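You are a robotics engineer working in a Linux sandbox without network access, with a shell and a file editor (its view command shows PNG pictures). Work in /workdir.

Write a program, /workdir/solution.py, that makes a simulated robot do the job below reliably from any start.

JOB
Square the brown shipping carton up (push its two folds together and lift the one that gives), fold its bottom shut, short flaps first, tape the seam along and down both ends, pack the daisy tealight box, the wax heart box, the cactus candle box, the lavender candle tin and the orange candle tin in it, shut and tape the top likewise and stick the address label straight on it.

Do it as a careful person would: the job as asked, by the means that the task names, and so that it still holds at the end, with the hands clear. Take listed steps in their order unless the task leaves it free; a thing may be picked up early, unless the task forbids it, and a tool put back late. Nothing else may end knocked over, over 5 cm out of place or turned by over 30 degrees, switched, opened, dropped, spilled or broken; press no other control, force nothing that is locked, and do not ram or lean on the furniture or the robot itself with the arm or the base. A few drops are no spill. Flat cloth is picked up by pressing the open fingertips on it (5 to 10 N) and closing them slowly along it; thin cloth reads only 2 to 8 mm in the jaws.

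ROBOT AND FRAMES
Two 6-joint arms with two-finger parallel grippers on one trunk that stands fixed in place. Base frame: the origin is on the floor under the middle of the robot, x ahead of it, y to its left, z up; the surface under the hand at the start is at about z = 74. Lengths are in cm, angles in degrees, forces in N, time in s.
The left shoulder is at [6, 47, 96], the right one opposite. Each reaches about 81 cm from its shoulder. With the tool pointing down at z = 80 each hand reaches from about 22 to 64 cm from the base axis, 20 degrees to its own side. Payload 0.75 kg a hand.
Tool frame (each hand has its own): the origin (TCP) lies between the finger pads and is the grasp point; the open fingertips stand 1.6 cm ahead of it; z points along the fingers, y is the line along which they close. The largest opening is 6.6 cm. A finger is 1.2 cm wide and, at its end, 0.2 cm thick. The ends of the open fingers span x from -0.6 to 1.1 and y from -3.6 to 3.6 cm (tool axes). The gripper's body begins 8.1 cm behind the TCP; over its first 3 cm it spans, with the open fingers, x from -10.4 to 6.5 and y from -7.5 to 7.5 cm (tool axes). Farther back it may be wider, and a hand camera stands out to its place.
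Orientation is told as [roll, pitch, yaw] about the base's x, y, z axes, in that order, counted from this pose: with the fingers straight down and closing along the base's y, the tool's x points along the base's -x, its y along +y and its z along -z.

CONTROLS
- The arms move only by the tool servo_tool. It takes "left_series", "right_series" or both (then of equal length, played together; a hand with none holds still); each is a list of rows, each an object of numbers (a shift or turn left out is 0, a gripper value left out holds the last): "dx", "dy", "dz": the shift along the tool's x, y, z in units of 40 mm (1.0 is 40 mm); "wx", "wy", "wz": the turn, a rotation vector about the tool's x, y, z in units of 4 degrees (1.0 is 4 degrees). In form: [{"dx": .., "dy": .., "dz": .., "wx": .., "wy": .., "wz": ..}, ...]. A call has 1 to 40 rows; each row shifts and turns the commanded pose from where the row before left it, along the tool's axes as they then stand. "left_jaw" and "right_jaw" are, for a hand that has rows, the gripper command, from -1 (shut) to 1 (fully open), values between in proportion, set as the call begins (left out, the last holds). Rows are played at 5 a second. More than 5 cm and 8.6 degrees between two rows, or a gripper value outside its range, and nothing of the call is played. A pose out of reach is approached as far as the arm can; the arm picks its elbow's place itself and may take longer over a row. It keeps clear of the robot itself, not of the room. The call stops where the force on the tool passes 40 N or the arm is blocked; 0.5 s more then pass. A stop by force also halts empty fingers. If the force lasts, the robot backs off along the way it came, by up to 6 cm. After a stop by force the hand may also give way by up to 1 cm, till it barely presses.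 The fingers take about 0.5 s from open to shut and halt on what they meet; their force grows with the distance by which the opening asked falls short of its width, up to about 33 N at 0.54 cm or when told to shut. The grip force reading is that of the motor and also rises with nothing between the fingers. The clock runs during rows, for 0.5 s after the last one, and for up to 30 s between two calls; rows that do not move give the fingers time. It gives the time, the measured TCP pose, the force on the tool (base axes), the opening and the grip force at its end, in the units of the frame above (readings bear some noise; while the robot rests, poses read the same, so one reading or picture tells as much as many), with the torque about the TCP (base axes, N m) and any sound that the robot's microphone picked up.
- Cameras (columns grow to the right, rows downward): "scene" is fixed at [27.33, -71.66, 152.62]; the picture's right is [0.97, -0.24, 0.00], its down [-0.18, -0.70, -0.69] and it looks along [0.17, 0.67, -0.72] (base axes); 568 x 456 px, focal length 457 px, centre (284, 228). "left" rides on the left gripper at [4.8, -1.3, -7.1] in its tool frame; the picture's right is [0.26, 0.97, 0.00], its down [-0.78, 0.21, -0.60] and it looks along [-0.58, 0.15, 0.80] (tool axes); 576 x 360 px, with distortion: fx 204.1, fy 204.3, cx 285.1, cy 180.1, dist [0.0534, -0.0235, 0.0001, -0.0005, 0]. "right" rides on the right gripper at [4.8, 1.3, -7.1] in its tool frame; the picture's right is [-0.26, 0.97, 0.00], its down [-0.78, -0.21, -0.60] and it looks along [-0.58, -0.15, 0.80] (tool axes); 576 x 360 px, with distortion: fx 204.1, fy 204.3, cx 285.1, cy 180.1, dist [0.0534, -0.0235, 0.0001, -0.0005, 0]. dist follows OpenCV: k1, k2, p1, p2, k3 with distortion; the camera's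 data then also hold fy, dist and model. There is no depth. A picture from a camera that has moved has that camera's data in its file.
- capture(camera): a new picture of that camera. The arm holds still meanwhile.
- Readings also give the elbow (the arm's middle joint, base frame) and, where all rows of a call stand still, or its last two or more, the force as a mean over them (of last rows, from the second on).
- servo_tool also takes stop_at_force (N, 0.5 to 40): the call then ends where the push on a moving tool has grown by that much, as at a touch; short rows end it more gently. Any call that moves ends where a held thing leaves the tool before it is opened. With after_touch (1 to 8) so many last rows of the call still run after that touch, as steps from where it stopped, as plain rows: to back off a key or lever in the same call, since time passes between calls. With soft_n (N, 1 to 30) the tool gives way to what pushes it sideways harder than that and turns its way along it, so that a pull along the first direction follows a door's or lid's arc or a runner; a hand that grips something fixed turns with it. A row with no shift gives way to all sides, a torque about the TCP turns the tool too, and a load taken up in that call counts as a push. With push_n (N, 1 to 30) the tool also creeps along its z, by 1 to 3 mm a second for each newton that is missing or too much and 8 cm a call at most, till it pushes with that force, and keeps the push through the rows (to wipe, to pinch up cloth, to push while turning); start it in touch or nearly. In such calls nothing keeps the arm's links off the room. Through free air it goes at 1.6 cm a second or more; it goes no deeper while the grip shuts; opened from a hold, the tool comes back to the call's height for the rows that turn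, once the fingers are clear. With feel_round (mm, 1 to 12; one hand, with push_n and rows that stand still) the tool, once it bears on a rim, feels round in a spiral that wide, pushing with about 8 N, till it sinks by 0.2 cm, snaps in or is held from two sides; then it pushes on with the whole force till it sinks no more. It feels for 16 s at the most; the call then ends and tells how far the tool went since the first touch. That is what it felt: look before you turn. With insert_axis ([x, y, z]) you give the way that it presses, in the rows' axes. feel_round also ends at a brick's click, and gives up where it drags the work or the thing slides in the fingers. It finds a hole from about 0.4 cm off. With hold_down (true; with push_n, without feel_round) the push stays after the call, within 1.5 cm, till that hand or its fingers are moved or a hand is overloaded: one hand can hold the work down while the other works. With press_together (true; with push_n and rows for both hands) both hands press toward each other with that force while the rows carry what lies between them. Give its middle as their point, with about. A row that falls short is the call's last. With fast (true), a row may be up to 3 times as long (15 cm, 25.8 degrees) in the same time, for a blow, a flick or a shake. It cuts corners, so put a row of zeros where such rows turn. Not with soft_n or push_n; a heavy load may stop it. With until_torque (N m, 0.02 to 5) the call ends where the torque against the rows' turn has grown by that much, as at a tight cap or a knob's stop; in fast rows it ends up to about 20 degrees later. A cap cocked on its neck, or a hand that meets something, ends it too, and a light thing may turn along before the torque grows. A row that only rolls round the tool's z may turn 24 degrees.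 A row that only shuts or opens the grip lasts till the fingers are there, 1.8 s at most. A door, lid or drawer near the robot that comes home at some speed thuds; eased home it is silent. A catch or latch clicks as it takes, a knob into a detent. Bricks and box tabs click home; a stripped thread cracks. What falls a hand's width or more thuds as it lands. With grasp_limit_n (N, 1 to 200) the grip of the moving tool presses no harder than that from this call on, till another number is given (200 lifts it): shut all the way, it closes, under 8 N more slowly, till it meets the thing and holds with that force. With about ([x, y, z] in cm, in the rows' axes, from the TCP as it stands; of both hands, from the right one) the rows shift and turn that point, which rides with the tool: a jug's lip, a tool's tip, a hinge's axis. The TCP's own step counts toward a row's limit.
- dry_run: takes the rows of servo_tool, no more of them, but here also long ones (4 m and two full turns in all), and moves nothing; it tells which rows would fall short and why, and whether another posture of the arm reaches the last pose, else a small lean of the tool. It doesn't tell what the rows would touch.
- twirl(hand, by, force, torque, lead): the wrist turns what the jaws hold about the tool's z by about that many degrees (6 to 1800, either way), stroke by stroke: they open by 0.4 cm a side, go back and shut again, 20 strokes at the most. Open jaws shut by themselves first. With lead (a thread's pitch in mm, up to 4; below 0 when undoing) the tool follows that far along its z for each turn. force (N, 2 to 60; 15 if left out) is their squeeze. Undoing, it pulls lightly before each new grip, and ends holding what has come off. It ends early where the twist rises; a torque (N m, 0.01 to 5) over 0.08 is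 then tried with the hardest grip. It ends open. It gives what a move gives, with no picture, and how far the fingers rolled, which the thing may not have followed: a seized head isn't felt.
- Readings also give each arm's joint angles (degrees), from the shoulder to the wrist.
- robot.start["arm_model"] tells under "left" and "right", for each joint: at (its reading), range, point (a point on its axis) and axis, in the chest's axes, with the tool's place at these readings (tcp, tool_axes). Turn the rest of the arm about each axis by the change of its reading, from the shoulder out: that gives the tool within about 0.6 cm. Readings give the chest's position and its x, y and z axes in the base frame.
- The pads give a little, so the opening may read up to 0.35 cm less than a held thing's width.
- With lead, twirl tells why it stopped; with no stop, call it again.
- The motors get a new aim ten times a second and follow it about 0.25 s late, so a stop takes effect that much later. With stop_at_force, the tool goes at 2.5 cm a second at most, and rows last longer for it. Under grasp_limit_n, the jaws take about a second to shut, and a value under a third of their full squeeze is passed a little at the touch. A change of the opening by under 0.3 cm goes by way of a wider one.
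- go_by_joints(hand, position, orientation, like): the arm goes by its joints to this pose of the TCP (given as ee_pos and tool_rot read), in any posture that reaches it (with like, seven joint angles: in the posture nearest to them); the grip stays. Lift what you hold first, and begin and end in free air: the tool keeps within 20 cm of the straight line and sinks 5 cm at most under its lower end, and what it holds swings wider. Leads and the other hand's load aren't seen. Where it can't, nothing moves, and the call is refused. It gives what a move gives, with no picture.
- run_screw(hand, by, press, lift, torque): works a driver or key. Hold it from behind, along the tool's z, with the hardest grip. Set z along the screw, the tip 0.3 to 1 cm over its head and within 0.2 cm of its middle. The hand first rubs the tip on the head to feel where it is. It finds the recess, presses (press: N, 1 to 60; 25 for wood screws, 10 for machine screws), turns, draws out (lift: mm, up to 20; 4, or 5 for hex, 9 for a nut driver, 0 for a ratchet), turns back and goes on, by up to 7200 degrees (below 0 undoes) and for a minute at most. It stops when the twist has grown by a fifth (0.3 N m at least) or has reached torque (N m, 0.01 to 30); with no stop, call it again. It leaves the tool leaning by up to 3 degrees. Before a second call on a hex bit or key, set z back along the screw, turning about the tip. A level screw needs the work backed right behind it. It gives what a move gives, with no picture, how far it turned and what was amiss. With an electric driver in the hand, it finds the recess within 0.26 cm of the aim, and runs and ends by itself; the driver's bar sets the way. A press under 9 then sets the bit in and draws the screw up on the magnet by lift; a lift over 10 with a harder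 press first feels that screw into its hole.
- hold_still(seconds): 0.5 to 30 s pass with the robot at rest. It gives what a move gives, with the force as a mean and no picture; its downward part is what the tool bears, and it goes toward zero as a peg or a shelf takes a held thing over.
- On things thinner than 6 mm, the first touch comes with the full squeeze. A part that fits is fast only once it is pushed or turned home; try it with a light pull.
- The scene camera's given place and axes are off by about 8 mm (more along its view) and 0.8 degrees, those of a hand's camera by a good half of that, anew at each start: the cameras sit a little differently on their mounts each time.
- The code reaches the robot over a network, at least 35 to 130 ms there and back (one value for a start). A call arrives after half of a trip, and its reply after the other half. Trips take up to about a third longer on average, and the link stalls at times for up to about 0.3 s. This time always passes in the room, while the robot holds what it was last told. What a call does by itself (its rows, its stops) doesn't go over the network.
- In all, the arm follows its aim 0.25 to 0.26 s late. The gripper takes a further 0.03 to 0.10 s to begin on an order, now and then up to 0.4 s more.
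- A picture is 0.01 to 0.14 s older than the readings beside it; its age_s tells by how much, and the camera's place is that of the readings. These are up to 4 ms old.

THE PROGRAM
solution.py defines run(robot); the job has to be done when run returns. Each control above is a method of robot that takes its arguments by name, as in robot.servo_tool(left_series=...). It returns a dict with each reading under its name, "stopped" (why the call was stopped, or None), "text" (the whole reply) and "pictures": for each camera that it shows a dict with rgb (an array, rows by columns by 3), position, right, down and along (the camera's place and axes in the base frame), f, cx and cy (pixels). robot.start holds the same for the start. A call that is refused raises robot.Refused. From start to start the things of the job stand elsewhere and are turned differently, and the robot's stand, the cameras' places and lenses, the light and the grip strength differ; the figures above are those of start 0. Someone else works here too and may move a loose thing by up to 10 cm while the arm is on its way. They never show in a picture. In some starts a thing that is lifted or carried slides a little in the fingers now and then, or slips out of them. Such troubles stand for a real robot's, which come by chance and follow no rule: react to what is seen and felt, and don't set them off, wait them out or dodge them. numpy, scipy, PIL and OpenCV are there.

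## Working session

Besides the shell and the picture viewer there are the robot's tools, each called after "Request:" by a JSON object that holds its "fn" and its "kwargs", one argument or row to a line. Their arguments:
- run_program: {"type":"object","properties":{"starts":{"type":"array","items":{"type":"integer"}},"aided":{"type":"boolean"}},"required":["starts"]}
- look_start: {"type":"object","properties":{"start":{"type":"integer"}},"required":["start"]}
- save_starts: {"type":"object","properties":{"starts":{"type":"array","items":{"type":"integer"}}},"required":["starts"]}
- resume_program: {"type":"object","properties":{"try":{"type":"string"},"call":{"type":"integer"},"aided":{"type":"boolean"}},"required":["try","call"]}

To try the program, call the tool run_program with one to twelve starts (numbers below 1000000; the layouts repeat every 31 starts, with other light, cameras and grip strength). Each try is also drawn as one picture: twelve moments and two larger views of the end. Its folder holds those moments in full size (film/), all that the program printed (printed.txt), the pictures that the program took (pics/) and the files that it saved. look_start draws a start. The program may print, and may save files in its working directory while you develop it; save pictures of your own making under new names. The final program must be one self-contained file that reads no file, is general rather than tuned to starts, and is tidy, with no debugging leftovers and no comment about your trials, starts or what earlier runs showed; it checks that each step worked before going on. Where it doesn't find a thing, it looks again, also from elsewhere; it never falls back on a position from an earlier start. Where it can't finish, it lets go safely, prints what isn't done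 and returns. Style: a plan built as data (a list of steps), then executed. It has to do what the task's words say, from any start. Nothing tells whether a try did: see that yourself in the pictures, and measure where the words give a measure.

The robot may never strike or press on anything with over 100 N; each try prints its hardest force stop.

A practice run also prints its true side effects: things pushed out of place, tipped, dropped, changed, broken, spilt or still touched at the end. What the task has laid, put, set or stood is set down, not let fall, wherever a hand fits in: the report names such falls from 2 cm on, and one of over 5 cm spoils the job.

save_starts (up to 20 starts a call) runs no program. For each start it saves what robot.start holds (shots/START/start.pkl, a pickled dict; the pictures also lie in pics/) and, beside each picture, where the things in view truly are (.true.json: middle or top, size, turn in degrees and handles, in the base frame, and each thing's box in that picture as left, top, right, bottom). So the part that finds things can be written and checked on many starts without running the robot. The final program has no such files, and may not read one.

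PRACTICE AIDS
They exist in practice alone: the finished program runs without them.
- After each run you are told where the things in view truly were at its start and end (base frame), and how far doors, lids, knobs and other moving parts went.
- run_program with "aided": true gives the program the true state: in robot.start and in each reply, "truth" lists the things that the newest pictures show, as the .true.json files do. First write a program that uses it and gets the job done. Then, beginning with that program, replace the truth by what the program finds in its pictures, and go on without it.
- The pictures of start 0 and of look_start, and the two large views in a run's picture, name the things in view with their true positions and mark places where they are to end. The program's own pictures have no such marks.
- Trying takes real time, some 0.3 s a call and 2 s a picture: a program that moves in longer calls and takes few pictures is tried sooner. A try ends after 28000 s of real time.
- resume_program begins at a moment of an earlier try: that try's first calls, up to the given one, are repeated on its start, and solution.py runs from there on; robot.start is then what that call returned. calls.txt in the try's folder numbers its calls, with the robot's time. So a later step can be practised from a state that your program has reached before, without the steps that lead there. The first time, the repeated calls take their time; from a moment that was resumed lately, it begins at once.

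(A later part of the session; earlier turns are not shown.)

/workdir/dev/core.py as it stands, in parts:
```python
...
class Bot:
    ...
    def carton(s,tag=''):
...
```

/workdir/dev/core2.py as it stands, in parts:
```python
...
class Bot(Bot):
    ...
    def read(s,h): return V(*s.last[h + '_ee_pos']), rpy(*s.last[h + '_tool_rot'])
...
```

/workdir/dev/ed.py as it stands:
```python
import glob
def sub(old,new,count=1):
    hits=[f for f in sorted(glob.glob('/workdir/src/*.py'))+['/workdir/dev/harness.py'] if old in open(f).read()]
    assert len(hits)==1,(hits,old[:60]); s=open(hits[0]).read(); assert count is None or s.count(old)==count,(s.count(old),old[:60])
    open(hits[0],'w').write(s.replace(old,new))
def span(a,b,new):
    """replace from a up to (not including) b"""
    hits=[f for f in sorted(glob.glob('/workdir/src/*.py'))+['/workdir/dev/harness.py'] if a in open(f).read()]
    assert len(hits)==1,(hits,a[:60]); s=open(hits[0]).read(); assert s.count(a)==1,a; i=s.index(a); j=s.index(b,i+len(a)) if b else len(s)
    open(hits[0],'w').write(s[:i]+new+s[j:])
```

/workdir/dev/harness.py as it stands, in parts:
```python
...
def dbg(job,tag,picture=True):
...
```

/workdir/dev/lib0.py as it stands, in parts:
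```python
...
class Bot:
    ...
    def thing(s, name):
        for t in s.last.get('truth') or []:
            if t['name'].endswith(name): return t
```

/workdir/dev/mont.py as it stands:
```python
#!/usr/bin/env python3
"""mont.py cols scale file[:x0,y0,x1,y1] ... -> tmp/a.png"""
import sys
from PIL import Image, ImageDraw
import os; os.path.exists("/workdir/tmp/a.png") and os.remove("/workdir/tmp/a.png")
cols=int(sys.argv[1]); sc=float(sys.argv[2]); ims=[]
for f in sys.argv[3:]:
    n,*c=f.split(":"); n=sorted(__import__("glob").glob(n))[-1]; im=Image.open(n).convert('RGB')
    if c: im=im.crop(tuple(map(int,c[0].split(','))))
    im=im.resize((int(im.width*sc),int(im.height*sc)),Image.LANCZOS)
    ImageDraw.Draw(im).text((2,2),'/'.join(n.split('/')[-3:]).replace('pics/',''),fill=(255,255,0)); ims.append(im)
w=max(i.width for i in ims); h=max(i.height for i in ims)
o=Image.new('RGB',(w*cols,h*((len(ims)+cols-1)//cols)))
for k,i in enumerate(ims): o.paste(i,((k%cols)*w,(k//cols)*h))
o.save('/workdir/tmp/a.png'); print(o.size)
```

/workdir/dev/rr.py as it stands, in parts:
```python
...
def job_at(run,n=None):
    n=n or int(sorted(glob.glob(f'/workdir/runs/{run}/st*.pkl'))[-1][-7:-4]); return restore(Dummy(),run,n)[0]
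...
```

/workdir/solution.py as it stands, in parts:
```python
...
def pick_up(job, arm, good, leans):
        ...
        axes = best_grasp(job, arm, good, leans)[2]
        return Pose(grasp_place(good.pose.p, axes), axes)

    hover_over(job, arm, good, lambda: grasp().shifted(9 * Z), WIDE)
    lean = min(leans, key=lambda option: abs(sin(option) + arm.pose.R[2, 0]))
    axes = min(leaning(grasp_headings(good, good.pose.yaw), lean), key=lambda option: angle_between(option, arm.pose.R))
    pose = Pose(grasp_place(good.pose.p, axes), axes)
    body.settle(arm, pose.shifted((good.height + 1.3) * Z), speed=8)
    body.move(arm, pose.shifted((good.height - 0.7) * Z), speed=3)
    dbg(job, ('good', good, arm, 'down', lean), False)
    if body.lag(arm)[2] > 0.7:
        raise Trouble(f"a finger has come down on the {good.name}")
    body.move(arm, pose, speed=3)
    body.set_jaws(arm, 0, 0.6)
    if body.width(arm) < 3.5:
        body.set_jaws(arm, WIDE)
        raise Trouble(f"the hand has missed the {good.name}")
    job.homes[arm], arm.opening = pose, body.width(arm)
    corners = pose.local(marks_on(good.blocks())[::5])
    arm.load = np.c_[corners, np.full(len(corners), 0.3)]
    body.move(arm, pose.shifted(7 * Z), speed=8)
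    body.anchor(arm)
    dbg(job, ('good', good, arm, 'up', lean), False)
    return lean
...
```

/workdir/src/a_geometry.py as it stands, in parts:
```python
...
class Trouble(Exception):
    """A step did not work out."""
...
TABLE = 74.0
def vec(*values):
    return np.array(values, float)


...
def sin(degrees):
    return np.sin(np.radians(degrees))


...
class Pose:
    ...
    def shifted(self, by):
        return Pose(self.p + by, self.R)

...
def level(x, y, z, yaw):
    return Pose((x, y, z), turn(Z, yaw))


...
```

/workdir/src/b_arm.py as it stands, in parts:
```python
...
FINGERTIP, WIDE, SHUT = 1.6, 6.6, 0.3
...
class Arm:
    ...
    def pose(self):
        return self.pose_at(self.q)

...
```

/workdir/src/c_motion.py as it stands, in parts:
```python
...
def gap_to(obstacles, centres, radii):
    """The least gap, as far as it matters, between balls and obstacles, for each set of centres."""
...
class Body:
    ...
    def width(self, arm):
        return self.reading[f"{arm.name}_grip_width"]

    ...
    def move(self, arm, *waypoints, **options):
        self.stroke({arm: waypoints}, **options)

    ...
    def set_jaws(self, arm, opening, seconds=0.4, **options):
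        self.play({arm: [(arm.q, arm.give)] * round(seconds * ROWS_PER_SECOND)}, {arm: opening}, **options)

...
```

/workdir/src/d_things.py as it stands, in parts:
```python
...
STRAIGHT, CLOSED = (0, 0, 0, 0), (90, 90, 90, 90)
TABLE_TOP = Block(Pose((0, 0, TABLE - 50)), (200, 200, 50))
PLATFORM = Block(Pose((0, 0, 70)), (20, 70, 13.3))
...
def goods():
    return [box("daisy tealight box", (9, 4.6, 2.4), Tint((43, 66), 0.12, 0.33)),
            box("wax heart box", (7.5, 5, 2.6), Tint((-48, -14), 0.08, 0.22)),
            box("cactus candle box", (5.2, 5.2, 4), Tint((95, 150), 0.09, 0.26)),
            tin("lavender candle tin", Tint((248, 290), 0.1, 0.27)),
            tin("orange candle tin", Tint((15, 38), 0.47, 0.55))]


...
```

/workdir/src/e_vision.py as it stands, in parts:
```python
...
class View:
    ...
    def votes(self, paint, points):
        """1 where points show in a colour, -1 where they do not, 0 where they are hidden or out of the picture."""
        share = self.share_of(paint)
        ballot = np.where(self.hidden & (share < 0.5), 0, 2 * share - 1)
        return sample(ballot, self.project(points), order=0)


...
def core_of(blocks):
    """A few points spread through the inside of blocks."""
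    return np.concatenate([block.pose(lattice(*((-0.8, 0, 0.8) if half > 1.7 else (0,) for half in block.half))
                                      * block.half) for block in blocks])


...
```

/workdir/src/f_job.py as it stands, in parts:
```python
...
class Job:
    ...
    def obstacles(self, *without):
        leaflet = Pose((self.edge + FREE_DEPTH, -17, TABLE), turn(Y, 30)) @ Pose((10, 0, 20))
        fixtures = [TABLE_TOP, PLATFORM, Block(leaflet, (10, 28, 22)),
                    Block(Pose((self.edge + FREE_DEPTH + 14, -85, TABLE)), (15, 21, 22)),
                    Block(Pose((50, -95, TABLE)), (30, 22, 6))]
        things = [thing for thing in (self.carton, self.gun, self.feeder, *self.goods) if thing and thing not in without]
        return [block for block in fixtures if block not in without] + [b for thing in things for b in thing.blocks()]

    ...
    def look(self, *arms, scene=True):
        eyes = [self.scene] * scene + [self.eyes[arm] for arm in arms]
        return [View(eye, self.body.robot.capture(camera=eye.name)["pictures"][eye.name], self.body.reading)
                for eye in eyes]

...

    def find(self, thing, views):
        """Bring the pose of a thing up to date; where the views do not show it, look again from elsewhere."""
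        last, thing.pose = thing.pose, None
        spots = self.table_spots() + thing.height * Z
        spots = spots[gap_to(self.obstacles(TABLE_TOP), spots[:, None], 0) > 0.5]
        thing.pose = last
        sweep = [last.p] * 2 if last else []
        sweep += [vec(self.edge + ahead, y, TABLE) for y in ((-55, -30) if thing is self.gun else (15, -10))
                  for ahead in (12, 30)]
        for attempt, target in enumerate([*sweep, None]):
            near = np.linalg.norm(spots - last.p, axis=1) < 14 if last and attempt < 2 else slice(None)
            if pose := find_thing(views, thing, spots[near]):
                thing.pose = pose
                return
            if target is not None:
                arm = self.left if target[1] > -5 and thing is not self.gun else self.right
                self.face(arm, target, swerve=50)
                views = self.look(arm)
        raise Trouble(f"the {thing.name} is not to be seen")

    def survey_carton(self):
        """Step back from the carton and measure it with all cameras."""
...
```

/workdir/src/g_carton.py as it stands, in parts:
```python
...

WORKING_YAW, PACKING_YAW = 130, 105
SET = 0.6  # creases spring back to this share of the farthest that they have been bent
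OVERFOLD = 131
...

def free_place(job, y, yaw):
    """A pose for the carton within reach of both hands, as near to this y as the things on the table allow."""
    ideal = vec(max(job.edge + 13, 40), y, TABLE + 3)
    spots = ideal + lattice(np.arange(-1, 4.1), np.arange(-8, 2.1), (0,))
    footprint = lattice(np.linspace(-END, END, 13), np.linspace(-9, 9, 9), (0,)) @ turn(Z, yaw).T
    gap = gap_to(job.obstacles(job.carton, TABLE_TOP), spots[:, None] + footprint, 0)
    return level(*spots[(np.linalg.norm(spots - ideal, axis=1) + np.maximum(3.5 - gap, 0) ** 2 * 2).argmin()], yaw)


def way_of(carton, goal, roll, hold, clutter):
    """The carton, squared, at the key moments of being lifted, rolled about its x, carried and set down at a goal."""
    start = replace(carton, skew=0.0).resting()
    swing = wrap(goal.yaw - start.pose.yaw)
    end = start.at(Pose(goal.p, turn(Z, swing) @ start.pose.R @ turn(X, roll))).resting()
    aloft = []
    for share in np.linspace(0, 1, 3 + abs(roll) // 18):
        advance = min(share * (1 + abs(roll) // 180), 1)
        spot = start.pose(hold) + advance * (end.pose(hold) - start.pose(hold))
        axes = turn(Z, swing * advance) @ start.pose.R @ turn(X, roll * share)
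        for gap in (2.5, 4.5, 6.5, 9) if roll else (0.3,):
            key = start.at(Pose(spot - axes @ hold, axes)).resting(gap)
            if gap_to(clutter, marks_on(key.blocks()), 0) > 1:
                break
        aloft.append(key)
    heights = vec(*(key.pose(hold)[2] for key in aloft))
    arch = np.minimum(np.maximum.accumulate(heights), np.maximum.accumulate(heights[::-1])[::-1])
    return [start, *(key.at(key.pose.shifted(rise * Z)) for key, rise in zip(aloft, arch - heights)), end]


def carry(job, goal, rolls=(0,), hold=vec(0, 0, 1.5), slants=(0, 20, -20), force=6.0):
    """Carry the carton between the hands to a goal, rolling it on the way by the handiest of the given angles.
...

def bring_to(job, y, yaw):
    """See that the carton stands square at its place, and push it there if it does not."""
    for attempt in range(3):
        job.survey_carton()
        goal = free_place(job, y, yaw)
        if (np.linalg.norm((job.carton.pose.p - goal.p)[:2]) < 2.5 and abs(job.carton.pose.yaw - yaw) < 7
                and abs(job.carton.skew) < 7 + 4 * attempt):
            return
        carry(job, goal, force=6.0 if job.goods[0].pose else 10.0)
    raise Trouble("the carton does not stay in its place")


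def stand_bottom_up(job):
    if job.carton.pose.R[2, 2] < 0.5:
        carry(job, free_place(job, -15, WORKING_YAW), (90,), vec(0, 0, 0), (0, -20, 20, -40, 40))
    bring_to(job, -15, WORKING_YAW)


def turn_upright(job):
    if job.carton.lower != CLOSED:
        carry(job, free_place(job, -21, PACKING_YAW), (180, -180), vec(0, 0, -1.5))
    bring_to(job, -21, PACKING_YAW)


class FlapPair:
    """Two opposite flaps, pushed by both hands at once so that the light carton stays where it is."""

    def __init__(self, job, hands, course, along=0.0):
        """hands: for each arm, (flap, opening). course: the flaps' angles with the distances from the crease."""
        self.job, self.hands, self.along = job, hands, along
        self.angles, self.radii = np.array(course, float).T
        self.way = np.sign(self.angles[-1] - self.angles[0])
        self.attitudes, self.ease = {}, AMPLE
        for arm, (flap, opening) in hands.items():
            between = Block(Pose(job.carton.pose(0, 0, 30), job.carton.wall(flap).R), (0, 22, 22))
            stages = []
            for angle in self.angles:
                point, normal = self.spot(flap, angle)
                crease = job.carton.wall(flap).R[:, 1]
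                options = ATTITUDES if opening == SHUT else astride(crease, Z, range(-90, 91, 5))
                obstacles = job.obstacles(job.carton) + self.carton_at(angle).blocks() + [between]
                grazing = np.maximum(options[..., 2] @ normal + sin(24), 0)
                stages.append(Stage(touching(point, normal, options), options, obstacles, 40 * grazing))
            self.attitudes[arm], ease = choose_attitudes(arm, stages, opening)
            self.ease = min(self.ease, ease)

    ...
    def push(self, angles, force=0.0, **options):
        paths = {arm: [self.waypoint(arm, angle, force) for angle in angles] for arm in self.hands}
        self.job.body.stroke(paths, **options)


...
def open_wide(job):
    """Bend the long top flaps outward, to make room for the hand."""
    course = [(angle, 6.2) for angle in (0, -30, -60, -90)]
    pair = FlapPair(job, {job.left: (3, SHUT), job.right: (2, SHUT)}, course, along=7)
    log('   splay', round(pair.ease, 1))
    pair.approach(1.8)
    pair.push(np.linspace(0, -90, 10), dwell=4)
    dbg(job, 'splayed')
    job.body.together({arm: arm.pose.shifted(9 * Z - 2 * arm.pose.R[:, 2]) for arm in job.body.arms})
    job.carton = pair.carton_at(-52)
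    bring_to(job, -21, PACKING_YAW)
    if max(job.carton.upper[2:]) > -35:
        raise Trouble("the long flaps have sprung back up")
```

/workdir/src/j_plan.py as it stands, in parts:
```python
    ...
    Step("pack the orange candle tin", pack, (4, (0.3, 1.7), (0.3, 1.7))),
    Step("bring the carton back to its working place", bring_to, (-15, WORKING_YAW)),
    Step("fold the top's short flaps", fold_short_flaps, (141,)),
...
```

```bash
cd /workdir && cat > tmp/t3.py <<'E'
exec(open('/workdir/dev/rr.py').read())
job=job_at('057_start0',187)
for g in job.goods+[job.feeder]: g.pose=None
job.edge=30
course = [(angle, 6.2) for angle in (0, -30, -60, -90)]
z=job.carton.pose.p[2]
for x,y in ((40,-14),(40,-17),(42,-14),(42,-17)):
  for yaw in (90,105,118,130,145):
    job.carton.pose=level(x,y,z,yaw); P=job.carton.pose; o=''
    for along in (8,6,3,0):
        pairs=[FlapPair(job, {arm: (flap, SHUT)}, course, along=along) for arm,flap in ((job.left,3),(job.right,2))]
        o+=f" | {along}: "+' '.join(f"{p.ease:.1f}" for p in pairs)+f" z{(pairs[0].attitudes[job.left][0][:,2]@P.R).round(1)}"
    print(x,y,yaw,o)
E
python3 tmp/t3.py
```

```text
40 -14 90  | 8: -0.7 -0.1 z[-0.9 -0.3 -0.4] | 6: -0.3 -0.1 z[-0.8 -0.2 -0.5] | 3: -0.6 -0.1 z[-0.8 -0.2 -0.5] | 0: -1.6 -0.1 z[-0.4 -0.7 -0.6]
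40 -14 105  | 8: -0.4 0.1 z[-0.8 -0.3 -0.6] | 6: -0.5 0.1 z[-0.6 -0.2 -0.7] | 3: -0.0 0.1 z[-0.8 -0.2 -0.5] | 0: -1.3 0.1 z[-0.4 -0.7 -0.6]
40 -14 118  | 8: -1.0 0.1 z[-0.4 -0.7 -0.6] | 6: -1.0 0.1 z[-0.4 -0.7 -0.6] | 3: 0.7 0.1 z[-0.5 -0.1 -0.9] | 0: -1.5 -0.0 z[-0.5 -0.7 -0.5]
40 -14 130  | 8: 0.2 0.1 z[-0.4 -0.2 -0.9] | 6: 0.2 0.1 z[-0.4 -0.2 -0.9] | 3: 0.3 0.1 z[-0.5 -0.2 -0.9] | 0: 1.0 0.1 z[-0.6 -0.1 -0.8]
40 -14 145  | 8: 0.4 0.2 z[-0.3 -0.2 -1. ] | 6: -0.1 0.2 z[-0.5 -0.2 -0.9] | 3: -0.1 0.2 z[-0.5 -0.2 -0.9] | 0: 0.9 0.2 z[-0.6 -0.1 -0.8]
40 -17 90  | 8: -0.7 -0.1 z[-0.9 -0.3 -0.4] | 6: -0.3 -0.1 z[-0.8 -0.2 -0.5] | 3: -1.0 -0.1 z[-0.8 -0.2 -0.5] | 0: -3.0 -0.1 z[-0.4 -0.7 -0.6]
40 -17 105  | 8: -0.4 0.1 z[-0.8 -0.3 -0.6] | 6: -0.3 0.1 z[-0.6 -0.2 -0.7] | 3: -0.0 0.1 z[-0.8 -0.2 -0.5] | 0: -1.2 0.1 z[-0.5 -0.7 -0.5]
40 -17 118  | 8: -1.0 0.1 z[-0.4 -0.7 -0.6] | 6: -1.0 0.1 z[-0.4 -0.7 -0.6] | 3: -0.4 -0.1 z[-0.5 -0.2 -0.8] | 0: -0.9 -0.0 z[-0.6 -0.2 -0.7]
40 -17 130  | 8: 0.2 0.1 z[-0.4 -0.2 -0.9] | 6: 0.3 0.1 z[-0.5 -0.2 -0.9] | 3: 1.0 0.1 z[-0.6 -0.1 -0.8] | 0: -0.9 0.1 z[-0.7 -0.2 -0.7]
40 -17 145  | 8: -0.1 0.2 z[-0.5 -0.2 -0.9] | 6: -0.1 0.2 z[-0.5 -0.2 -0.9] | 3: 0.9 0.2 z[-0.6 -0.1 -0.8] | 0: -0.6 0.2 z[-0.7 -0.2 -0.7]
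42 -14 90  | 8: -0.2 -0.1 z[-0.8 -0.2 -0.5] | 6: -1.1 -0.1 z[-0.9 -0.3 -0.4] | 3: -0.6 -0.1 z[-0.8 -0.2 -0.5] | 0: -2.1 -0.1 z[-0.4 -0.6 -0.7]
42 -14 105  | 8: -0.4 0.1 z[-0.8 -0.3 -0.6] | 6: -0.5 0.1 z[-0.6 -0.2 -0.7] | 3: -0.0 0.1 z[-0.8 -0.2 -0.5] | 0: -1.2 0.0 z[-0.5 -0.7 -0.5]
42 -14 118  | 8: -1.0 0.1 z[-0.4 -0.7 -0.6] | 6: -1.0 0.1 z[-0.4 -0.7 -0.6] | 3: -0.4 0.1 z[-0.5 -0.2 -0.8] | 0: -1.5 -0.0 z[-0.5 -0.7 -0.5]
42 -14 130  | 8: 0.2 0.1 z[-0.4 -0.2 -0.9] | 6: 0.2 0.1 z[-0.4 -0.2 -0.9] | 3: 0.3 0.1 z[-0.5 -0.2 -0.9] | 0: -1.2 0.1 z[-0.6 -0.7 -0.4]
42 -14 145  | 8: 0.4 0.2 z[-0.3 -0.2 -1. ] | 6: -0.1 0.2 z[-0.5 -0.2 -0.9] | 3: -0.1 0.2 z[-0.5 -0.2 -0.9] | 0: 0.9 0.2 z[-0.6 -0.1 -0.8]
42 -17 90  | 8: -1.0 -0.1 z[-0.9 -0.4 -0.3] | 6: -0.3 -0.1 z[-0.8 -0.2 -0.5] | 3: -1.1 -0.1 z[-0.8 -0.2 -0.5] | 0: -3.3 -0.1 z[-0.6 -0.7 -0.4]
42 -17 105  | 8: -0.4 0.1 z[-0.8 -0.3 -0.6] | 6: -0.3 0.1 z[-0.6 -0.2 -0.7] | 3: -0.0 0.1 z[-0.8 -0.2 -0.5] | 0: -1.4 0.1 z[-0.5 -0.8 -0.3]
42 -17 118  | 8: -1.0 0.1 z[-0.4 -0.7 -0.6] | 6: -1.0 0.1 z[-0.4 -0.7 -0.6] | 3: -0.4 -0.1 z[-0.5 -0.2 -0.8] | 0: -1.5 -0.0 z[-0.7 -0.7 -0.2]
42 -17 130  | 8: 0.2 0.1 z[-0.4 -0.2 -0.9] | 6: 0.3 0.1 z[-0.5 -0.2 -0.9] | 3: 0.9 0.1 z[-0.6 -0.1 -0.8] | 0: -1.1 0.1 z[-0.6 -0.3 -0.7]
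42 -17 145  | 8: -0.1 0.2 z[-0.5 -0.2 -0.9] | 6: -0.1 0.2 z[-0.5 -0.2 -0.9] | 3: -0.1 0.2 z[-0.7 -0.2 -0.7] | 0: -0.6 0.2 z[-0.7 -0.2 -0.7]
```

```bash
cd /workdir && python3 - <<'E'
exec(open('/workdir/dev/ed.py').read())
sub('WORKING_YAW, PACKING_YAW = 130, 105\n','WORKING_PLACE, PACKING_PLACE = (-17, 129), (-21, 105)  # y and yaw\n')
span('def free_place(','def way_of(','''def place_for(job, y, yaw):
    """A pose for the carton within reach of both hands, far enough from the table's edge."""
    farther = max(job.edge - 31, 0)
    return level(40 + farther, y, TABLE, yaw - 0.7 * farther)


''')
span('def bring_to(','class FlapPair','''def bring_to(job, place):
    """See that the carton stands square at its place, and push it there if it does not."""
    goal = place_for(job, *place)
    for attempt in range(4):
        job.survey_carton()
        if (np.linalg.norm((job.carton.pose.p - goal.p)[:2]) < 1.3 and abs(job.carton.pose.yaw - goal.yaw) < 3
                and abs(job.carton.skew) < 7 + 4 * attempt):
            return
        carry(job, goal, force=6.0 if job.goods[0].pose else 10.0)
    raise Trouble("the carton does not stay in its place")


def stand_bottom_up(job):
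    if job.carton.pose.R[2, 2] < 0.5:
        carry(job, place_for(job, *WORKING_PLACE), (90,), vec(0, 0, 0), (0, -20, 20, -40, 40))
    bring_to(job, WORKING_PLACE)


def turn_upright(job):
    if job.carton.lower != CLOSED:
        carry(job, place_for(job, *WORKING_PLACE), (180, -180), vec(0, 0, -1.5))
    bring_to(job, WORKING_PLACE)


''')
sub("sin(24), 0)\n","sin(24 if self.way > 0 else 8), 0)\n")
sub("    bring_to(job, -15, WORKING_YAW)\n","    bring_to(job, WORKING_PLACE)\n")
sub("bring_to(job, -21, PACKING_YAW)","bring_to(job, PACKING_PLACE)")
sub("bring_to, (-15, WORKING_YAW))","bring_to, (WORKING_PLACE,))")
sub("course, along=7)","course, along=3)")
sub("    pair.push(np.linspace(0, -90, 10), dwell=4)\n","    for a in (0, -20, -40): pair.push([a, a - 10, a - 20]); dbg(job, f'splay {a - 20}', False)\n    pair.push(np.linspace(-60, -90, 4), dwell=4)\n")
E
dev/b STOP_ON_TROUBLE=1 UNTIL=16 "RESUME='057_start0',170"
```

```text
(no output)
```

Request:
{"fn": "resume_program", "kwargs": {
  "try": "057_start0",
  "call": 170,
  "aided": true
}}

```text
start 0: the program ran to its end; ended at 598 s after 97 calls; force stops 0; side effects: none; picture: runs/058_start0/film.png
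truly, at the start (base frame, cm): brown shipping carton middle [44.3, -13.3, 74.2], turned -73.0 degrees; daisy tealight box middle [44.3, 22.4, 75.2], turned -118.0 degrees; brown shipping carton inside top [40.0, -14.6, 82.8], turned -73.0 degrees; wax heart box middle [33.8, 15.2, 75.3], turned 15.0 degrees; cactus candle box middle [48.7, 12.1, 76.0], turned 119.0 degrees; lavender candle tin middle [31.0, 5.6, 75.9], turned 174.0 degrees; orange candle tin middle [59.4, 23.6, 75.9], turned -81.0 degrees; address label middle [58.9, 12.2, 81.5], turned -92.0 degrees; brown shipping carton left bottom flap middle [34.6, -12.6, 74.9], turned to 0.0 degrees (shut 90.0, open 0.0); brown shipping carton front bottom flap middle [35.3, -16.1, 74.2], turned to 0.0 degrees (shut 90.0, open 0.0); brown shipping carton left wall middle [43.2, -10.0, 74.9], turned to 2.0 degrees (shut 90.0, open 0.0); label feeder middle [61.5, 12.1, 77.7], turned -92.0 degrees; brown shipping carton left top flap middle [51.8, -7.3, 74.9], turned to 0.0 degrees (shut 90.0, open 0.0); brown shipping carton front top flap middle [53.2, -10.5, 74.2], turned to 0.0 degrees (shut 90.0, open 0.0); brown shipping carton back bottom flap middle [40.4, -32.3, 75.2], turned to 0.0 degrees (shut 90.0, open 0.0); brown shipping carton back wall middle [49.3, -29.5, 75.2], turned to 178.0 degrees (shut 90.0, open 0.0)
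truly, at the end (base frame, cm): brown shipping carton middle [48.1, -18.8, 79.2], turned -75.0 degrees; daisy tealight box middle [36.9, -2.1, 75.2], turned -142.0 degrees; brown shipping carton inside top [39.8, -21.0, 74.8], turned -75.0 degrees; wax heart box middle [33.8, 15.2, 75.3], turned 15.0 degrees; cactus candle box middle [48.7, 12.1, 76.0], turned 119.0 degrees; lavender candle tin middle [31.0, 5.6, 75.9], turned 174.0 degrees; orange candle tin middle [59.4, 23.6, 75.9], turned -81.0 degrees; address label middle [58.9, 12.2, 81.5], turned -92.0 degrees; brown shipping carton left wall middle [36.6, -9.3, 79.2], turned to 89.7 degrees (shut 90.0, open 0.0); brown shipping carton left bottom flap middle [37.7, -13.5, 74.6], turned to 89.8 degrees (shut 90.0, open 0.0); brown shipping carton left top flap middle [36.6, -9.3, 88.2], turned to 0.0 degrees (shut 90.0, open 0.0); label feeder middle [61.5, 12.1, 77.7], turned -92.0 degrees; brown shipping carton front bottom flap middle [44.0, -19.9, 74.2], turned to 90.1 degrees (shut 90.0, open 0.0); brown shipping carton back bottom flap middle [35.6, -22.2, 74.2], turned to 90.1 degrees (shut 90.0, open 0.0); brown shipping carton front top flap middle [51.3, -17.9, 87.2], turned to -48.8 degrees (shut 90.0, open 0.0); brown shipping carton back wall middle [31.4, -23.4, 79.2], turned to 90.3 degrees (shut 90.0, open 0.0)
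truly, parts that move: brown shipping carton left bottom flap turns from 90 (shut) to 0 (open) degrees: 0 at the start, 0 to 90.5 on the way, 89.8 at the end; brown shipping carton front bottom flap turns from 90 (shut) to 0 (open) degrees: 0 at the start, 0 to 90.3 on the way, 90.1 at the end; brown shipping carton left wall turns from 90 (shut) to 0 (open) degrees: 2 at the start, 2 to 89.8 on the way, 89.7 at the end; brown shipping carton left top flap turns from 90 (shut) to 0 (open) degrees: 0 at the start, 0 to 0 on the way, 0 at the end; brown shipping carton front top flap turns from 90 (shut) to 0 (open) degrees: 0 at the start, -87.2 to 2.2 on the way, -48.8 at the end; brown shipping carton back bottom flap turns from 90 (shut) to 0 (open) degrees: 0 at the start, 0 to 90.3 on the way, 90.1 at the end; brown shipping carton back wall turns from 90 (shut) to 0 (open) degrees: 178 at the start, 90.2 to 178 on the way, 90.3 at the end; brown shipping carton right bottom flap turns from 90 (shut) to 0 (open) degrees: 90 at the start, 89.8 to 90.3 on the way, 89.8 at the end
Could not pack the daisy tealight box: the hand has missed the daisy tealight box.
```

```bash
cd /workdir && dev/lg
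```

```text
#### runs/058_start0
 carry [40 -17] [-0.1, -0.0, -0.2, -0.0, -0.5, 0.1] 1.5
 carton 0 [40.4 -15] 131 0 [90 90 89 89] 0.05 0.81
#178 held d=[0.1 0.3 0.2] dyaw=-1 tilt 90 lW 90 rW 90 B:90,90,90,90 T:0,0,?,? lag [0 0.2 -0.3] [-0 0.1 0.2]
#181 down d=[-0.1 -1.4 -0.2] dyaw=0 tilt 90 lW 90 rW 90 B:90,?,90,90 T:0,0,1,0 lag [-0 -0 0.4] [-0.1 -0.1 0.4]
 carton 0 [41.3 -15.9] 129 0 [2 -0 -1 2] 0.06 0.87
 carry [40 -17] [1.5, 1.0, 1.5] 1.5
 carton 0 [41.2 -16] 129 0 [1 2 0 2] 0.08 0.8
#195 held d=[0.1 0.3 -0] dyaw=0 tilt 90 lW 90 rW 90 B:90,?,90,? T:0,0,1,0 lag [-0 0.1 -0.2] [0 0.2 0.4]
#197 down d=[0.1 -0.6 -0] dyaw=0 tilt 90 lW 90 rW 90 B:90,90,90,? T:0,0,1,0 lag [-0.1 0 -0.1] [-0 0.1 -0]
 carton 0 [40.7 -16.6] 129 0 [-0 2 -0 1] 0.08 0.85
 state d=[0 0.2 -0] dyaw=0 tilt 90 lW 90 rW 90 B:90,90,?,? T:0,0,1,-0
== mark 204 t=472.3 cpu=7 next 10: open the top wide
 splay 0.8
 carton 0 [40.5 -16.2] 129 0 [2 1 1 3] 0.1 0.85
#211 splay -20 d=[0.1 0.8 -0] dyaw=0 tilt 90 lW 90 rW 90 B:90,?,90,90 T:0,0,-14,-14 lag [-1.3 -0.8 0.3] [0.2 0.2 0.1]
#212 splay -40 d=[-0 1.2 -0] dyaw=0 tilt 90 lW 90 rW 90 B:90,?,90,90 T:0,0,-32,-26 lag [-1.5 -1.1 0.4] [0.5 0.2 0.5]
#213 splay -60 d=[-0.1 1.2 -0] dyaw=0 tilt 90 lW 90 rW 90 B:90,?,90,90 T:0,0,-52,-46 lag [-1 -1 0.7] [0.4 0.1 0.8]
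#215 splayed d=[-0.1 1.2 -0] dyaw=0 tilt 90 lW 90 B:90,?,90,90 T:0,0,-87,-91 lag [-0.5 -0.6 0.3] [0.1 -0.1 -0]
 carton 0 [39.8 -17.2] 129 0 [-0 1 -49 -49] 0.05 0.85
 carry [40 -21] [1.5, 1.5, 1.5] 1.5
 carton 0 [39.7 -17.2] 129 0 [0 1 -48 -49] 0.06 0.87
#230 held d=[-0.1 0.2 -0] dyaw=0 tilt 90 lW 90 rW 90 B:90,90,90,? T:0,0,-49,-51 lag [-0 -0.1 -0.1] [0.1 -0 0.5]
#232 down d=[0.1 0.3 -0] dyaw=0 tilt 90 lW 90 rW 90 B:90,?,90,90 T:0,0,-49,-51 lag [-0 -0 -0] [-0.1 0 -0.1]
 carton 0 [39.8 -20.9] 105 0 [3 0 -51 -49] 0.04 0.94
 state d=[-0.1 0.1 -0] dyaw=0 tilt 90 lW 90 rW 90 B:90,?,?,? T:0,0,-49,-51
== mark 239 t=543.9 cpu=13 next 11: pack the daisy tealight box
 find daisy [44.3 22.5] 62 [0.07 0.08 1.29] 1.0 1.0
#246 down daisy l 0 in tool [0.1 0.3 1.5] in carton [40.6 -15.8 -4] yaw -43 tilt 0 w 6.62 lag [-0.1 0.2 -0.1] d=[-0.1 0.1 -0] dyaw=-0
#249 up daisy l 0 in tool [0.1 0.1 1] in carton [40.7 -15.9 3.3] yaw -43 tilt 0 w 4.42 lag [0 0 0] 
 spot [40 4 75.2] 240 1.4 1.5
 find daisy [39.7 4.2] 60 [0.11 0.14 1.81] 1.0 0.67
 find daisy [39.8 4.2] 60 [0.07 0.09 1.44] 0.55 1.0
#263 down daisy r 18 in tool [5.9 1.1 -0.3] in carton [21.2 -1.9 -4] yaw -45 tilt 0 w 6.56 lag [-0.1 0.1 -0.1] 
#267 !!TROUBLE the hand has missed the daisy tealight box ['pack', 'pick_up'] d=[-0.1 0.1 -0] dyaw=0 tilt 90 lW 90 B:90,?,90,90 T:0,?,-49,?
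wall 141 cpu 14
```

```bash
cd /workdir && python3 - <<'E'
exec(open('/workdir/dev/ed.py').read())
sub("carry(job, place_for(job, *WORKING_PLACE), (180, -180)","carry(job, place_for(job, *PACKING_PLACE), (180, -180)")
sub('''    def find(self, thing, views):
''','''    def is_gone(self, thing, views):
        """Whether one of the views shows that a thing is not where it is thought to be."""
        blocks, paint = thing.parts[0]
        points, others = thing.pose(core_of(blocks)), self.obstacles(thing, TABLE_TOP, PLATFORM)
        for view in views:
            sight = points + np.linspace(0.02, 1, 60)[:, None, None] ** 2 * (view.pose.p - points)
            clear = gap_to(others, np.swapaxes(sight, 0, 1), 0) > 1
            if (view.votes(paint, points) * clear).mean() < -0.5:
                return True
        return False

    def confirm(self, thing, arm):
        """A last look with a hand that is about to take a thing."""
        if self.is_gone(thing, self.look(arm, scene=False)):
            raise Trouble(f"the {thing.name} has been moved")

    def find(self, thing, views):
''')
sub('''    body.move(arm, pose.shifted((good.height - 0.7) * Z), speed=3)
''','''    job.confirm(good, arm)
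    body.move(arm, pose.shifted((good.height - 0.7) * Z), speed=3)
''')
sub('''    body.move(arm, pose, speed=3)
    body.set_jaws(arm, 0, 0.6)
    if body.width(arm) < 3.5''','''    body.move(arm, pose, speed=3)
    job.confirm(good, arm)
    body.set_jaws(arm, 0, 0.6)
    if body.width(arm) < 3.5''')
E
dev/b UNTIL=16 "RESUME='058_start0',239"; r=runs/058_start0; ls $r/c2[4-6]*.png; python3 dev/mont.py 3 1 $(ls $r/c2[4-6]*.png | head -6)
```

```text
runs/058_start0/c243_l.png
runs/058_start0/c256_r.png
runs/058_start0/c258_s.png
runs/058_start0/c259_l.png
runs/058_start0/c267_s.png
(1728, 912)
```

Request:
{"fn": "resume_program", "kwargs": {
  "try": "058_start0",
  "call": 239,
  "aided": true
}}

```text
start 0: the program ran to its end; ended at 965 s after 258 calls; force stops 1, the hardest at 41 N; side effects: none; picture: runs/059_start0/film.png
truly, at the start (base frame, cm): brown shipping carton middle [44.3, -13.3, 74.2], turned -73.0 degrees; daisy tealight box middle [44.3, 22.4, 75.2], turned -118.0 degrees; brown shipping carton inside top [40.0, -14.6, 82.8], turned -73.0 degrees; wax heart box middle [33.8, 15.2, 75.3], turned 15.0 degrees; cactus candle box middle [48.7, 12.1, 76.0], turned 119.0 degrees; lavender candle tin middle [31.0, 5.6, 75.9], turned 174.0 degrees; orange candle tin middle [59.4, 23.6, 75.9], turned -81.0 degrees; address label middle [58.9, 12.2, 81.5], turned -92.0 degrees; brown shipping carton left bottom flap middle [34.6, -12.6, 74.9], turned to 0.0 degrees (shut 90.0, open 0.0); brown shipping carton front bottom flap middle [35.3, -16.1, 74.2], turned to 0.0 degrees (shut 90.0, open 0.0); brown shipping carton left wall middle [43.2, -10.0, 74.9], turned to 2.0 degrees (shut 90.0, open 0.0); label feeder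 middle [61.5, 12.1, 77.7], turned -92.0 degrees; brown shipping carton left top flap middle [51.8, -7.3, 74.9], turned to 0.0 degrees (shut 90.0, open 0.0); brown shipping carton front top flap middle [53.2, -10.5, 74.2], turned to 0.0 degrees (shut 90.0, open 0.0); brown shipping carton back bottom flap middle [40.4, -32.3, 75.2], turned to 0.0 degrees (shut 90.0, open 0.0); brown shipping carton back wall middle [49.3, -29.5, 75.2], turned to 178.0 degrees (shut 90.0, open 0.0)
truly, at the end (base frame, cm): brown shipping carton middle [51.0, -18.8, 79.2], turned -79.0 degrees; daisy tealight box middle [44.0, -10.3, 75.9], turned 11.0 degrees; brown shipping carton inside top [42.5, -20.5, 74.8], turned -79.0 degrees; wax heart box middle [47.1, -28.1, 76.0], turned -164.0 degrees; cactus candle box middle [48.6, -21.2, 76.6], turned 101.0 degrees; lavender candle tin middle [44.0, -15.9, 76.6], turned 134.0 degrees; orange candle tin middle [40.7, -20.4, 76.3], turned -135.0 degrees; address label middle [58.9, 12.2, 81.5], turned -92.0 degrees; brown shipping carton back top flap middle [30.6, -22.8, 87.0], turned to -51.1 degrees (shut 90.0, open 0.0); brown shipping carton left top flap middle [40.1, -8.5, 88.2], turned to -1.2 degrees (shut 90.0, open 0.0); brown shipping carton right top flap middle [44.8, -32.5, 88.2], turned to 0.0 degrees (shut 90.0, open 0.0); brown shipping carton front top flap middle [54.2, -18.2, 87.2], turned to -48.5 degrees (shut 90.0, open 0.0); brown shipping carton back wall middle [33.9, -22.2, 79.2], turned to 90.3 degrees (shut 90.0, open 0.0); brown shipping carton left wall middle [40.1, -8.6, 79.2], turned to 89.7 degrees (shut 90.0, open 0.0); brown shipping carton right wall middle [44.8, -32.5, 79.2], turned to 89.7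 degrees (shut 90.0, open 0.0); brown shipping carton back bottom flap middle [38.2, -21.4, 74.2], turned to 90.0 degrees (shut 90.0, open 0.0)
truly, parts that move: brown shipping carton left bottom flap turns from 90 (shut) to 0 (open) degrees: 0 at the start, 0 to 90.4 on the way, 89.8 at the end; brown shipping carton front bottom flap turns from 90 (shut) to 0 (open) degrees: 0 at the start, 0 to 90.2 on the way, 90 at the end; brown shipping carton left wall turns from 90 (shut) to 0 (open) degrees: 2 at the start, 2 to 89.8 on the way, 89.7 at the end; brown shipping carton left top flap turns from 90 (shut) to 0 (open) degrees: 0 at the start, -1.6 to 0 on the way, -1.2 at the end; brown shipping carton front top flap turns from 90 (shut) to 0 (open) degrees: 0 at the start, -87.2 to 1.1 on the way, -48.5 at the end; brown shipping carton back bottom flap turns from 90 (shut) to 0 (open) degrees: 0 at the start, 0 to 90.3 on the way, 90 at the end; brown shipping carton back wall turns from 90 (shut) to 0 (open) degrees: 178 at the start, 90.2 to 178 on the way, 90.3 at the end; brown shipping carton right bottom flap turns from 90 (shut) to 0 (open) degrees: 90.2 at the start, 89.8 to 90.2 on the way, 89.8 at the end
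Could not pack the daisy tealight box: the daisy tealight box has been moved.
Could not pack the daisy tealight box: a move ended early: stopped in row 5 (right hand): the force on the tool passed its limit at 41 N (the readings are from after the stop); the commanded pose is now the measured one.
Could not pack the orange candle tin: the carton has been moved.
```

```bash
cd /workdir && dev/lg
```

```text
#### runs/059_start0
 find daisy [44.3 22.5] 62 [0.07 0.08 1.31] 1.0 1.0
#248 down daisy l 0 in tool [0.3 0.4 1.4] in carton [40.6 -15.8 -4] yaw -43 tilt 0 w 6.62 lag [-0.3 0.1 -0.3] d=[-0.1 0.1 -0] dyaw=-0
#252 up daisy l 0 in tool [0.3 0.1 0.8] in carton [40.5 -15.8 3.5] yaw -43 tilt 1 w 4.39 lag [0 0 0] 
 spot [40 4 75.2] 240 1.4 1.5
 find daisy [39.7 4.5] 60 [0.11 0.14 1.83] 0.96 0.67
 find daisy [39.8 4.4] 60 [0.07 0.09 1.45] 0.55 1.0
#267 !!TROUBLE the daisy tealight box has been moved ['pack', 'pick_up', 'confirm'] d=[-0.1 0.1 -0] dyaw=0 tilt 90 lW 90 B:90,?,90,90 T:0,?,-49,?
 find daisy [26.9 0] 0 [2 2 15] 0.0 0.0
 find daisy [34.6 -1.5] 57 [0.09 0.13 2.05] 0.49 1.0
 find daisy [34.4 -1.2] 59 [0.13 0.15 2.5] 0.7 0.67
 find daisy [34.6 -1.6] 59 [0.09 0.13 1.99] 0.48 1.0
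 TEXT 280 ['stopped in row 5 (right hand): the force on the tool passed its limit at 41 N (the readings are from after the stop); the commanded pose is now the measured one']
#281 !!TROUBLE a move ended early: stopped in row 5 (right hand): the force on the tool passed its limit at 41 N (the readings are from after the stop); the commanded pose is now the measured one ['pa
 find daisy [34.4 -1.3] 59 [0.1 0.1 1.65] 0.84 1.0
#290 down daisy l -10 in tool [0.5 -0.2 1.5] in carton [20.2 0 -4] yaw -45 tilt 0 w 6.6 lag [-0.1 0.2 -0.2] 
#294 up daisy l -10 in tool [0.4 -0.1 1.3] in carton [20.1 -0.1 3.5] yaw -46 tilt 0 w 4.42 lag [0 0 0] 
 spot [40 5.5 75.2] 240 1.4 1.5
 find daisy [39.9 6] 61 [0.11 0.14 1.81] 1.0 0.67
 find daisy [39.9 6] 61 [0.08 0.09 1.81] 0.52 1.0
#307 down daisy r 18 in tool [0.7 -0 1.5] in carton [25.8 -7.2 -4] yaw -45 tilt 0 w 6.6 lag [0 -0.1 -0.1] 
#311 up daisy r 18 in tool [0.5 -0 0.9] in carton [26 -7.3 3.9] yaw -44 tilt 1 w 4.4 lag [0 0 0] 
 carton 0 [39.3 -20.3] 103 0 [3 1 -52 -48] 0.05 0.84
#319 in daisy r 0 in tool [0.5 -0.1 0.9] in carton [2.7 -2.3 -3] yaw 90 tilt 0 w 4.4 lag [-0.1 0 0.1] 
 shove 1.1
#323 shoved daisy r 0 in tool [-0.5 2.2 2.7] in carton [9.2 -3.4 -3.3] yaw 75 tilt 0 w 0.24 lag [-0 -0.1 0.1] 
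 find daisy [40.8 -10.2] 1 [0.15 0.1 2.38] 0.56 0.67
 packed at None
 state d=[0.3 0.3 -0] dyaw=-2 tilt 90 lW 90 rW 90 B:?,?,?,90 T:-1,0,-49,-51
== mark 327 t=699.1 cpu=5 next 12: pack the wax heart box
 find wax he [33.7 15.3] 15 [0.07 0.07 1.56] 1.0 1.0
#336 down wax he l 0 in tool [0.5 -0.3 1.6] in carton [36.4 -3.8 -3.9] yaw 90 tilt 0 w 6.61 lag [0.1 0.2 -0.1] 
#340 up wax he l 0 in tool [0.6 -0.1 1.1] in carton [36.5 -3.9 3.5] yaw -89 tilt 1 w 4.81 lag [0 0 0] 
 spot [40 4 75.3] 240 1.4 1.5
 find wax he [40 4.5] 60 [0.1 0.11 1.94] 0.96 0.89
#350 down wax he r 18 in tool [0.7 -0.1 1.5] in carton [24.3 -7 -3.9] yaw -45 tilt 0 w 6.62 lag [0 -0.1 -0.2] 
#354 up wax he r 18 in tool [0.5 -0 0.9] in carton [24.5 -7.1 3.9] yaw -45 tilt 1 w 4.8 lag [0 0 0] 
 carton 0 [39.3 -20.2] 103 0 [3 -0 -53 -47] 0.07 0.85
#362 in wax he r 0 in tool [0.5 -0.2 1] in carton [-2.9 -2.5 -3.1] yaw -89 tilt 0 w 4.8 lag [-0.2 -0 -0.1] 
 shove 1.5
#366 shoved wax he r 0 in tool [0.5 -2.9 2.4] in carton [-9.2 -2.6 -3.2] yaw -86 tilt 0 w 0.39 lag [-0.1 0.2 -0.1] d=[-1.6 0.2 -0] dyaw=-2
 find wax he [45 -29.1] 20 [0.11 0.11 2.48] 0.86 1.0
 packed at [-9.22 -2.9 -3.22]
 state d=[-1.6 0.2 -0] dyaw=-2 tilt 90 lW 90 rW 90 B:?,?,?,90 T:-1,0,-49,-51
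== mark 370 t=772.0 cpu=7 next 13: pack the cactus candle box
 find cactus [48.7 12.2] 30 [0.1 0.08 2.27] 1.0 1.0
#378 down cactus l -10 in tool [0.1 0.4 1.9] in carton [29.5 -17.3 -3.2] yaw 14 tilt 0 w 6.59 lag [-0.2 0.3 -0.5] 
#382 up cactus l -10 in tool [0.3 0.1 0.5] in carton [29.3 -17.4 4.5] yaw 14 tilt 1 w 5.03 lag [0 0 0] 
 spot [40 5.5 76] 240 1.4 1.5
 find cactus [39.8 5.9] 59 [0.09 0.11 2.65] 0.82 0.93
#394 down cactus r 18 in tool [1.1 -0.2 2.2] in carton [25.7 -7 -3.2] yaw 44 tilt 0 w 6.6 lag [-0.1 0.1 -0.1] 
#398 up cactus r 18 in tool [0.4 -0.1 0.8] in carton [26 -7.2 4.7] yaw 44 tilt 0 w 4.99 lag [0 0 0] 
 carton 0 [39.9 -21.9] 103 0 [1 -0 -52 -47] 0.07 0.84
#406 in cactus r 0 in tool [0.4 -0.1 0.8] in carton [-3.1 -5.2 -2.2] yaw 0 tilt 0 w 4.99 lag [-0 0.2 0] 
 find cactus [46.8 -21.9] 17 [0.19 0.09 2.53] 0.68 0.89
 packed at [-2.77 -6.52 -2.52]
 state d=[-1.6 0.2 -0] dyaw=-2 tilt 90 lW 90 rW 90 B:?,?,?,90 T:-1,0,-49,-51
== mark 411 t=835.8 cpu=9 next 14: pack the lavender candle tin
 find lavend [31 5.7] 0 [0.09 0.09 0] 0.96 1.0
#418 down lavend r 18 in tool [1 -0.1 2] in carton [27.9 1.5 -3.3] yaw 69 tilt 0 w 6.6 lag [0.1 0 -0.2] 
#422 up lavend r 18 in tool [0.6 -0.1 0.8] in carton [28 1.4 4.2] yaw 71 tilt 1 w 5.04 lag [0 0 0] 
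 carton 0 [39.9 -21.9] 103 0 [1 -0 -52 -47] 0.07 0.86
#430 in lavend r 0 in tool [0.6 -0.2 0.7] in carton [3.2 -5.2 -2] yaw 26 tilt 1 w 5.04 lag [0.2 0.1 0.3] d=[-1.4 -2.8 -0] dyaw=-4
 find lavend [44.1 -16.1] 0 [0.1 0.09 0] 0.87 0.98
 packed at [3.52 -5.46 -2.62]
 state d=[-1 -3 -0] dyaw=-4 tilt 90 lW 90 rW 90 B:?,?,?,90 T:-1,0,-48,-51
== mark 435 t=870.0 cpu=10 next 15: pack the orange candle tin
 find orange [59.7 23.4] 0 [0.14 0.15 0] 0.75 1.0
#443 down orange l 10 in tool [0.7 0.1 1.9] in carton [37.8 -30.7 -3.3] yaw -6 tilt 0 w 6.6 lag [-0.3 -0 -0.4] d=[-1 -3 -0] dyaw=-4
#447 up orange l 10 in tool [0.5 0 0.7] in carton [37.5 -30.9 4.3] yaw -6 tilt 0 w 5.06 lag [0 0 0] 
 spot [32.5 2.5 75.9] 300 1.5 1.5
 find orange [32.2 3.1] 0 [0.1 0.11 0] 0.77 0.87
#459 down orange r 18 in tool [0.9 -0.2 2.3] in carton [25 0.9 -3.3] yaw -6 tilt 0 w 6.57 lag [-0.1 -0.1 -0] 
#463 up orange r 18 in tool [0.7 -0.1 1.2] in carton [25.4 0.9 4.5] yaw -7 tilt 2 w 5.22 lag [0 0 0] 
 carton 0 [42.7 -20.2] 101 0 [1 -1 -51 -48] 0.07 0.74
#468 !!TROUBLE the carton has been moved ['pack', 'lower_in', 'confirm_carton'] d=[-0.3 -0.1 -0] dyaw=0 tilt 90 lW 90 rW 90 B:?,?,?,90 T:-1,0,-48,-51
 find orange [32.2 3.2] 0 [0.14 0.13 0] 0.8 0.94
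#479 down orange r 18 in tool [1.2 -0.1 2] in carton [24.8 6 -3.3] yaw -7 tilt 0 w 6.6 lag [-0.2 0 -0.1] 
#483 up orange r 18 in tool [0.8 -0.1 0.7] in carton [24.9 5.9 4.2] yaw -7 tilt 1 w 5.06 lag [0 0 0] 
 carton 0 [42.8 -20.2] 101 0 [1 -2 -51 -48] 0.07 0.78
#492 in orange r 0 in tool [0.9 -0.1 0.8] in carton [0.4 1.5 -0.8] yaw -55 tilt 2 w 5.06 lag [0.6 0.3 1.6] 
 find orange [40.6 -20.1] 0 [0.15 0.11 0] 0.89 0.59
 packed at None
 state d=[-0.2 0.2 -0] dyaw=0 tilt 90 lW 90 rW 90 B:?,?,?,90 T:-1,0,-48,-51
== mark 497 t=965.0 cpu=15 next 16: bring the carton back to its working place
FINISHED
wall 328 cpu 15
```

```bash
cd /workdir && r=runs/059_start0; ls $r/c*.png | xargs -n1 basename | tr '\n' ' '; python3 dev/mont.py 3 1 $r/c281_s.png $r/c327_r.png $r/c370_r.png $r/c411_r.png $r/c435_r.png $r/c497_r.png $r/c430_s.png $r/c492_s.png $r/c319_s.png
```

```text
c243_l.png c247_l.png c250_l.png c259_r.png c261_s.png c262_l.png c266_r.png c267_s.png c271_r.png c273_s.png c274_l.png c276_r.png c278_s.png c279_l.png c281_s.png c286_l.png c289_l.png c292_l.png c301_r.png c303_s.png c304_l.png c306_r.png c309_r.png c313_s.png c314_l.png c315_r.png c319_s.png c327_r.png c331_l.png c335_l.png c338_l.png c347_r.png c349_r.png c352_r.png c356_s.png c357_l.png c358_r.png c362_s.png c370_r.png c373_l.png c377_l.png c380_l.png c389_r.png c393_r.png c396_r.png c400_s.png c401_l.png c402_r.png c406_s.png c411_r.png c413_r.png c417_r.png c420_r.png c424_s.png c425_l.png c426_r.png c430_s.png c435_r.png c438_l.png c442_l.png c445_l.png c454_r.png c458_r.png c461_r.png c465_s.png c466_l.png c467_r.png c468_s.png c474_r.png c478_r.png c481_r.png c485_s.png c486_l.png c487_r.png c492_s.png c497_r.png (1728, 1368)
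```

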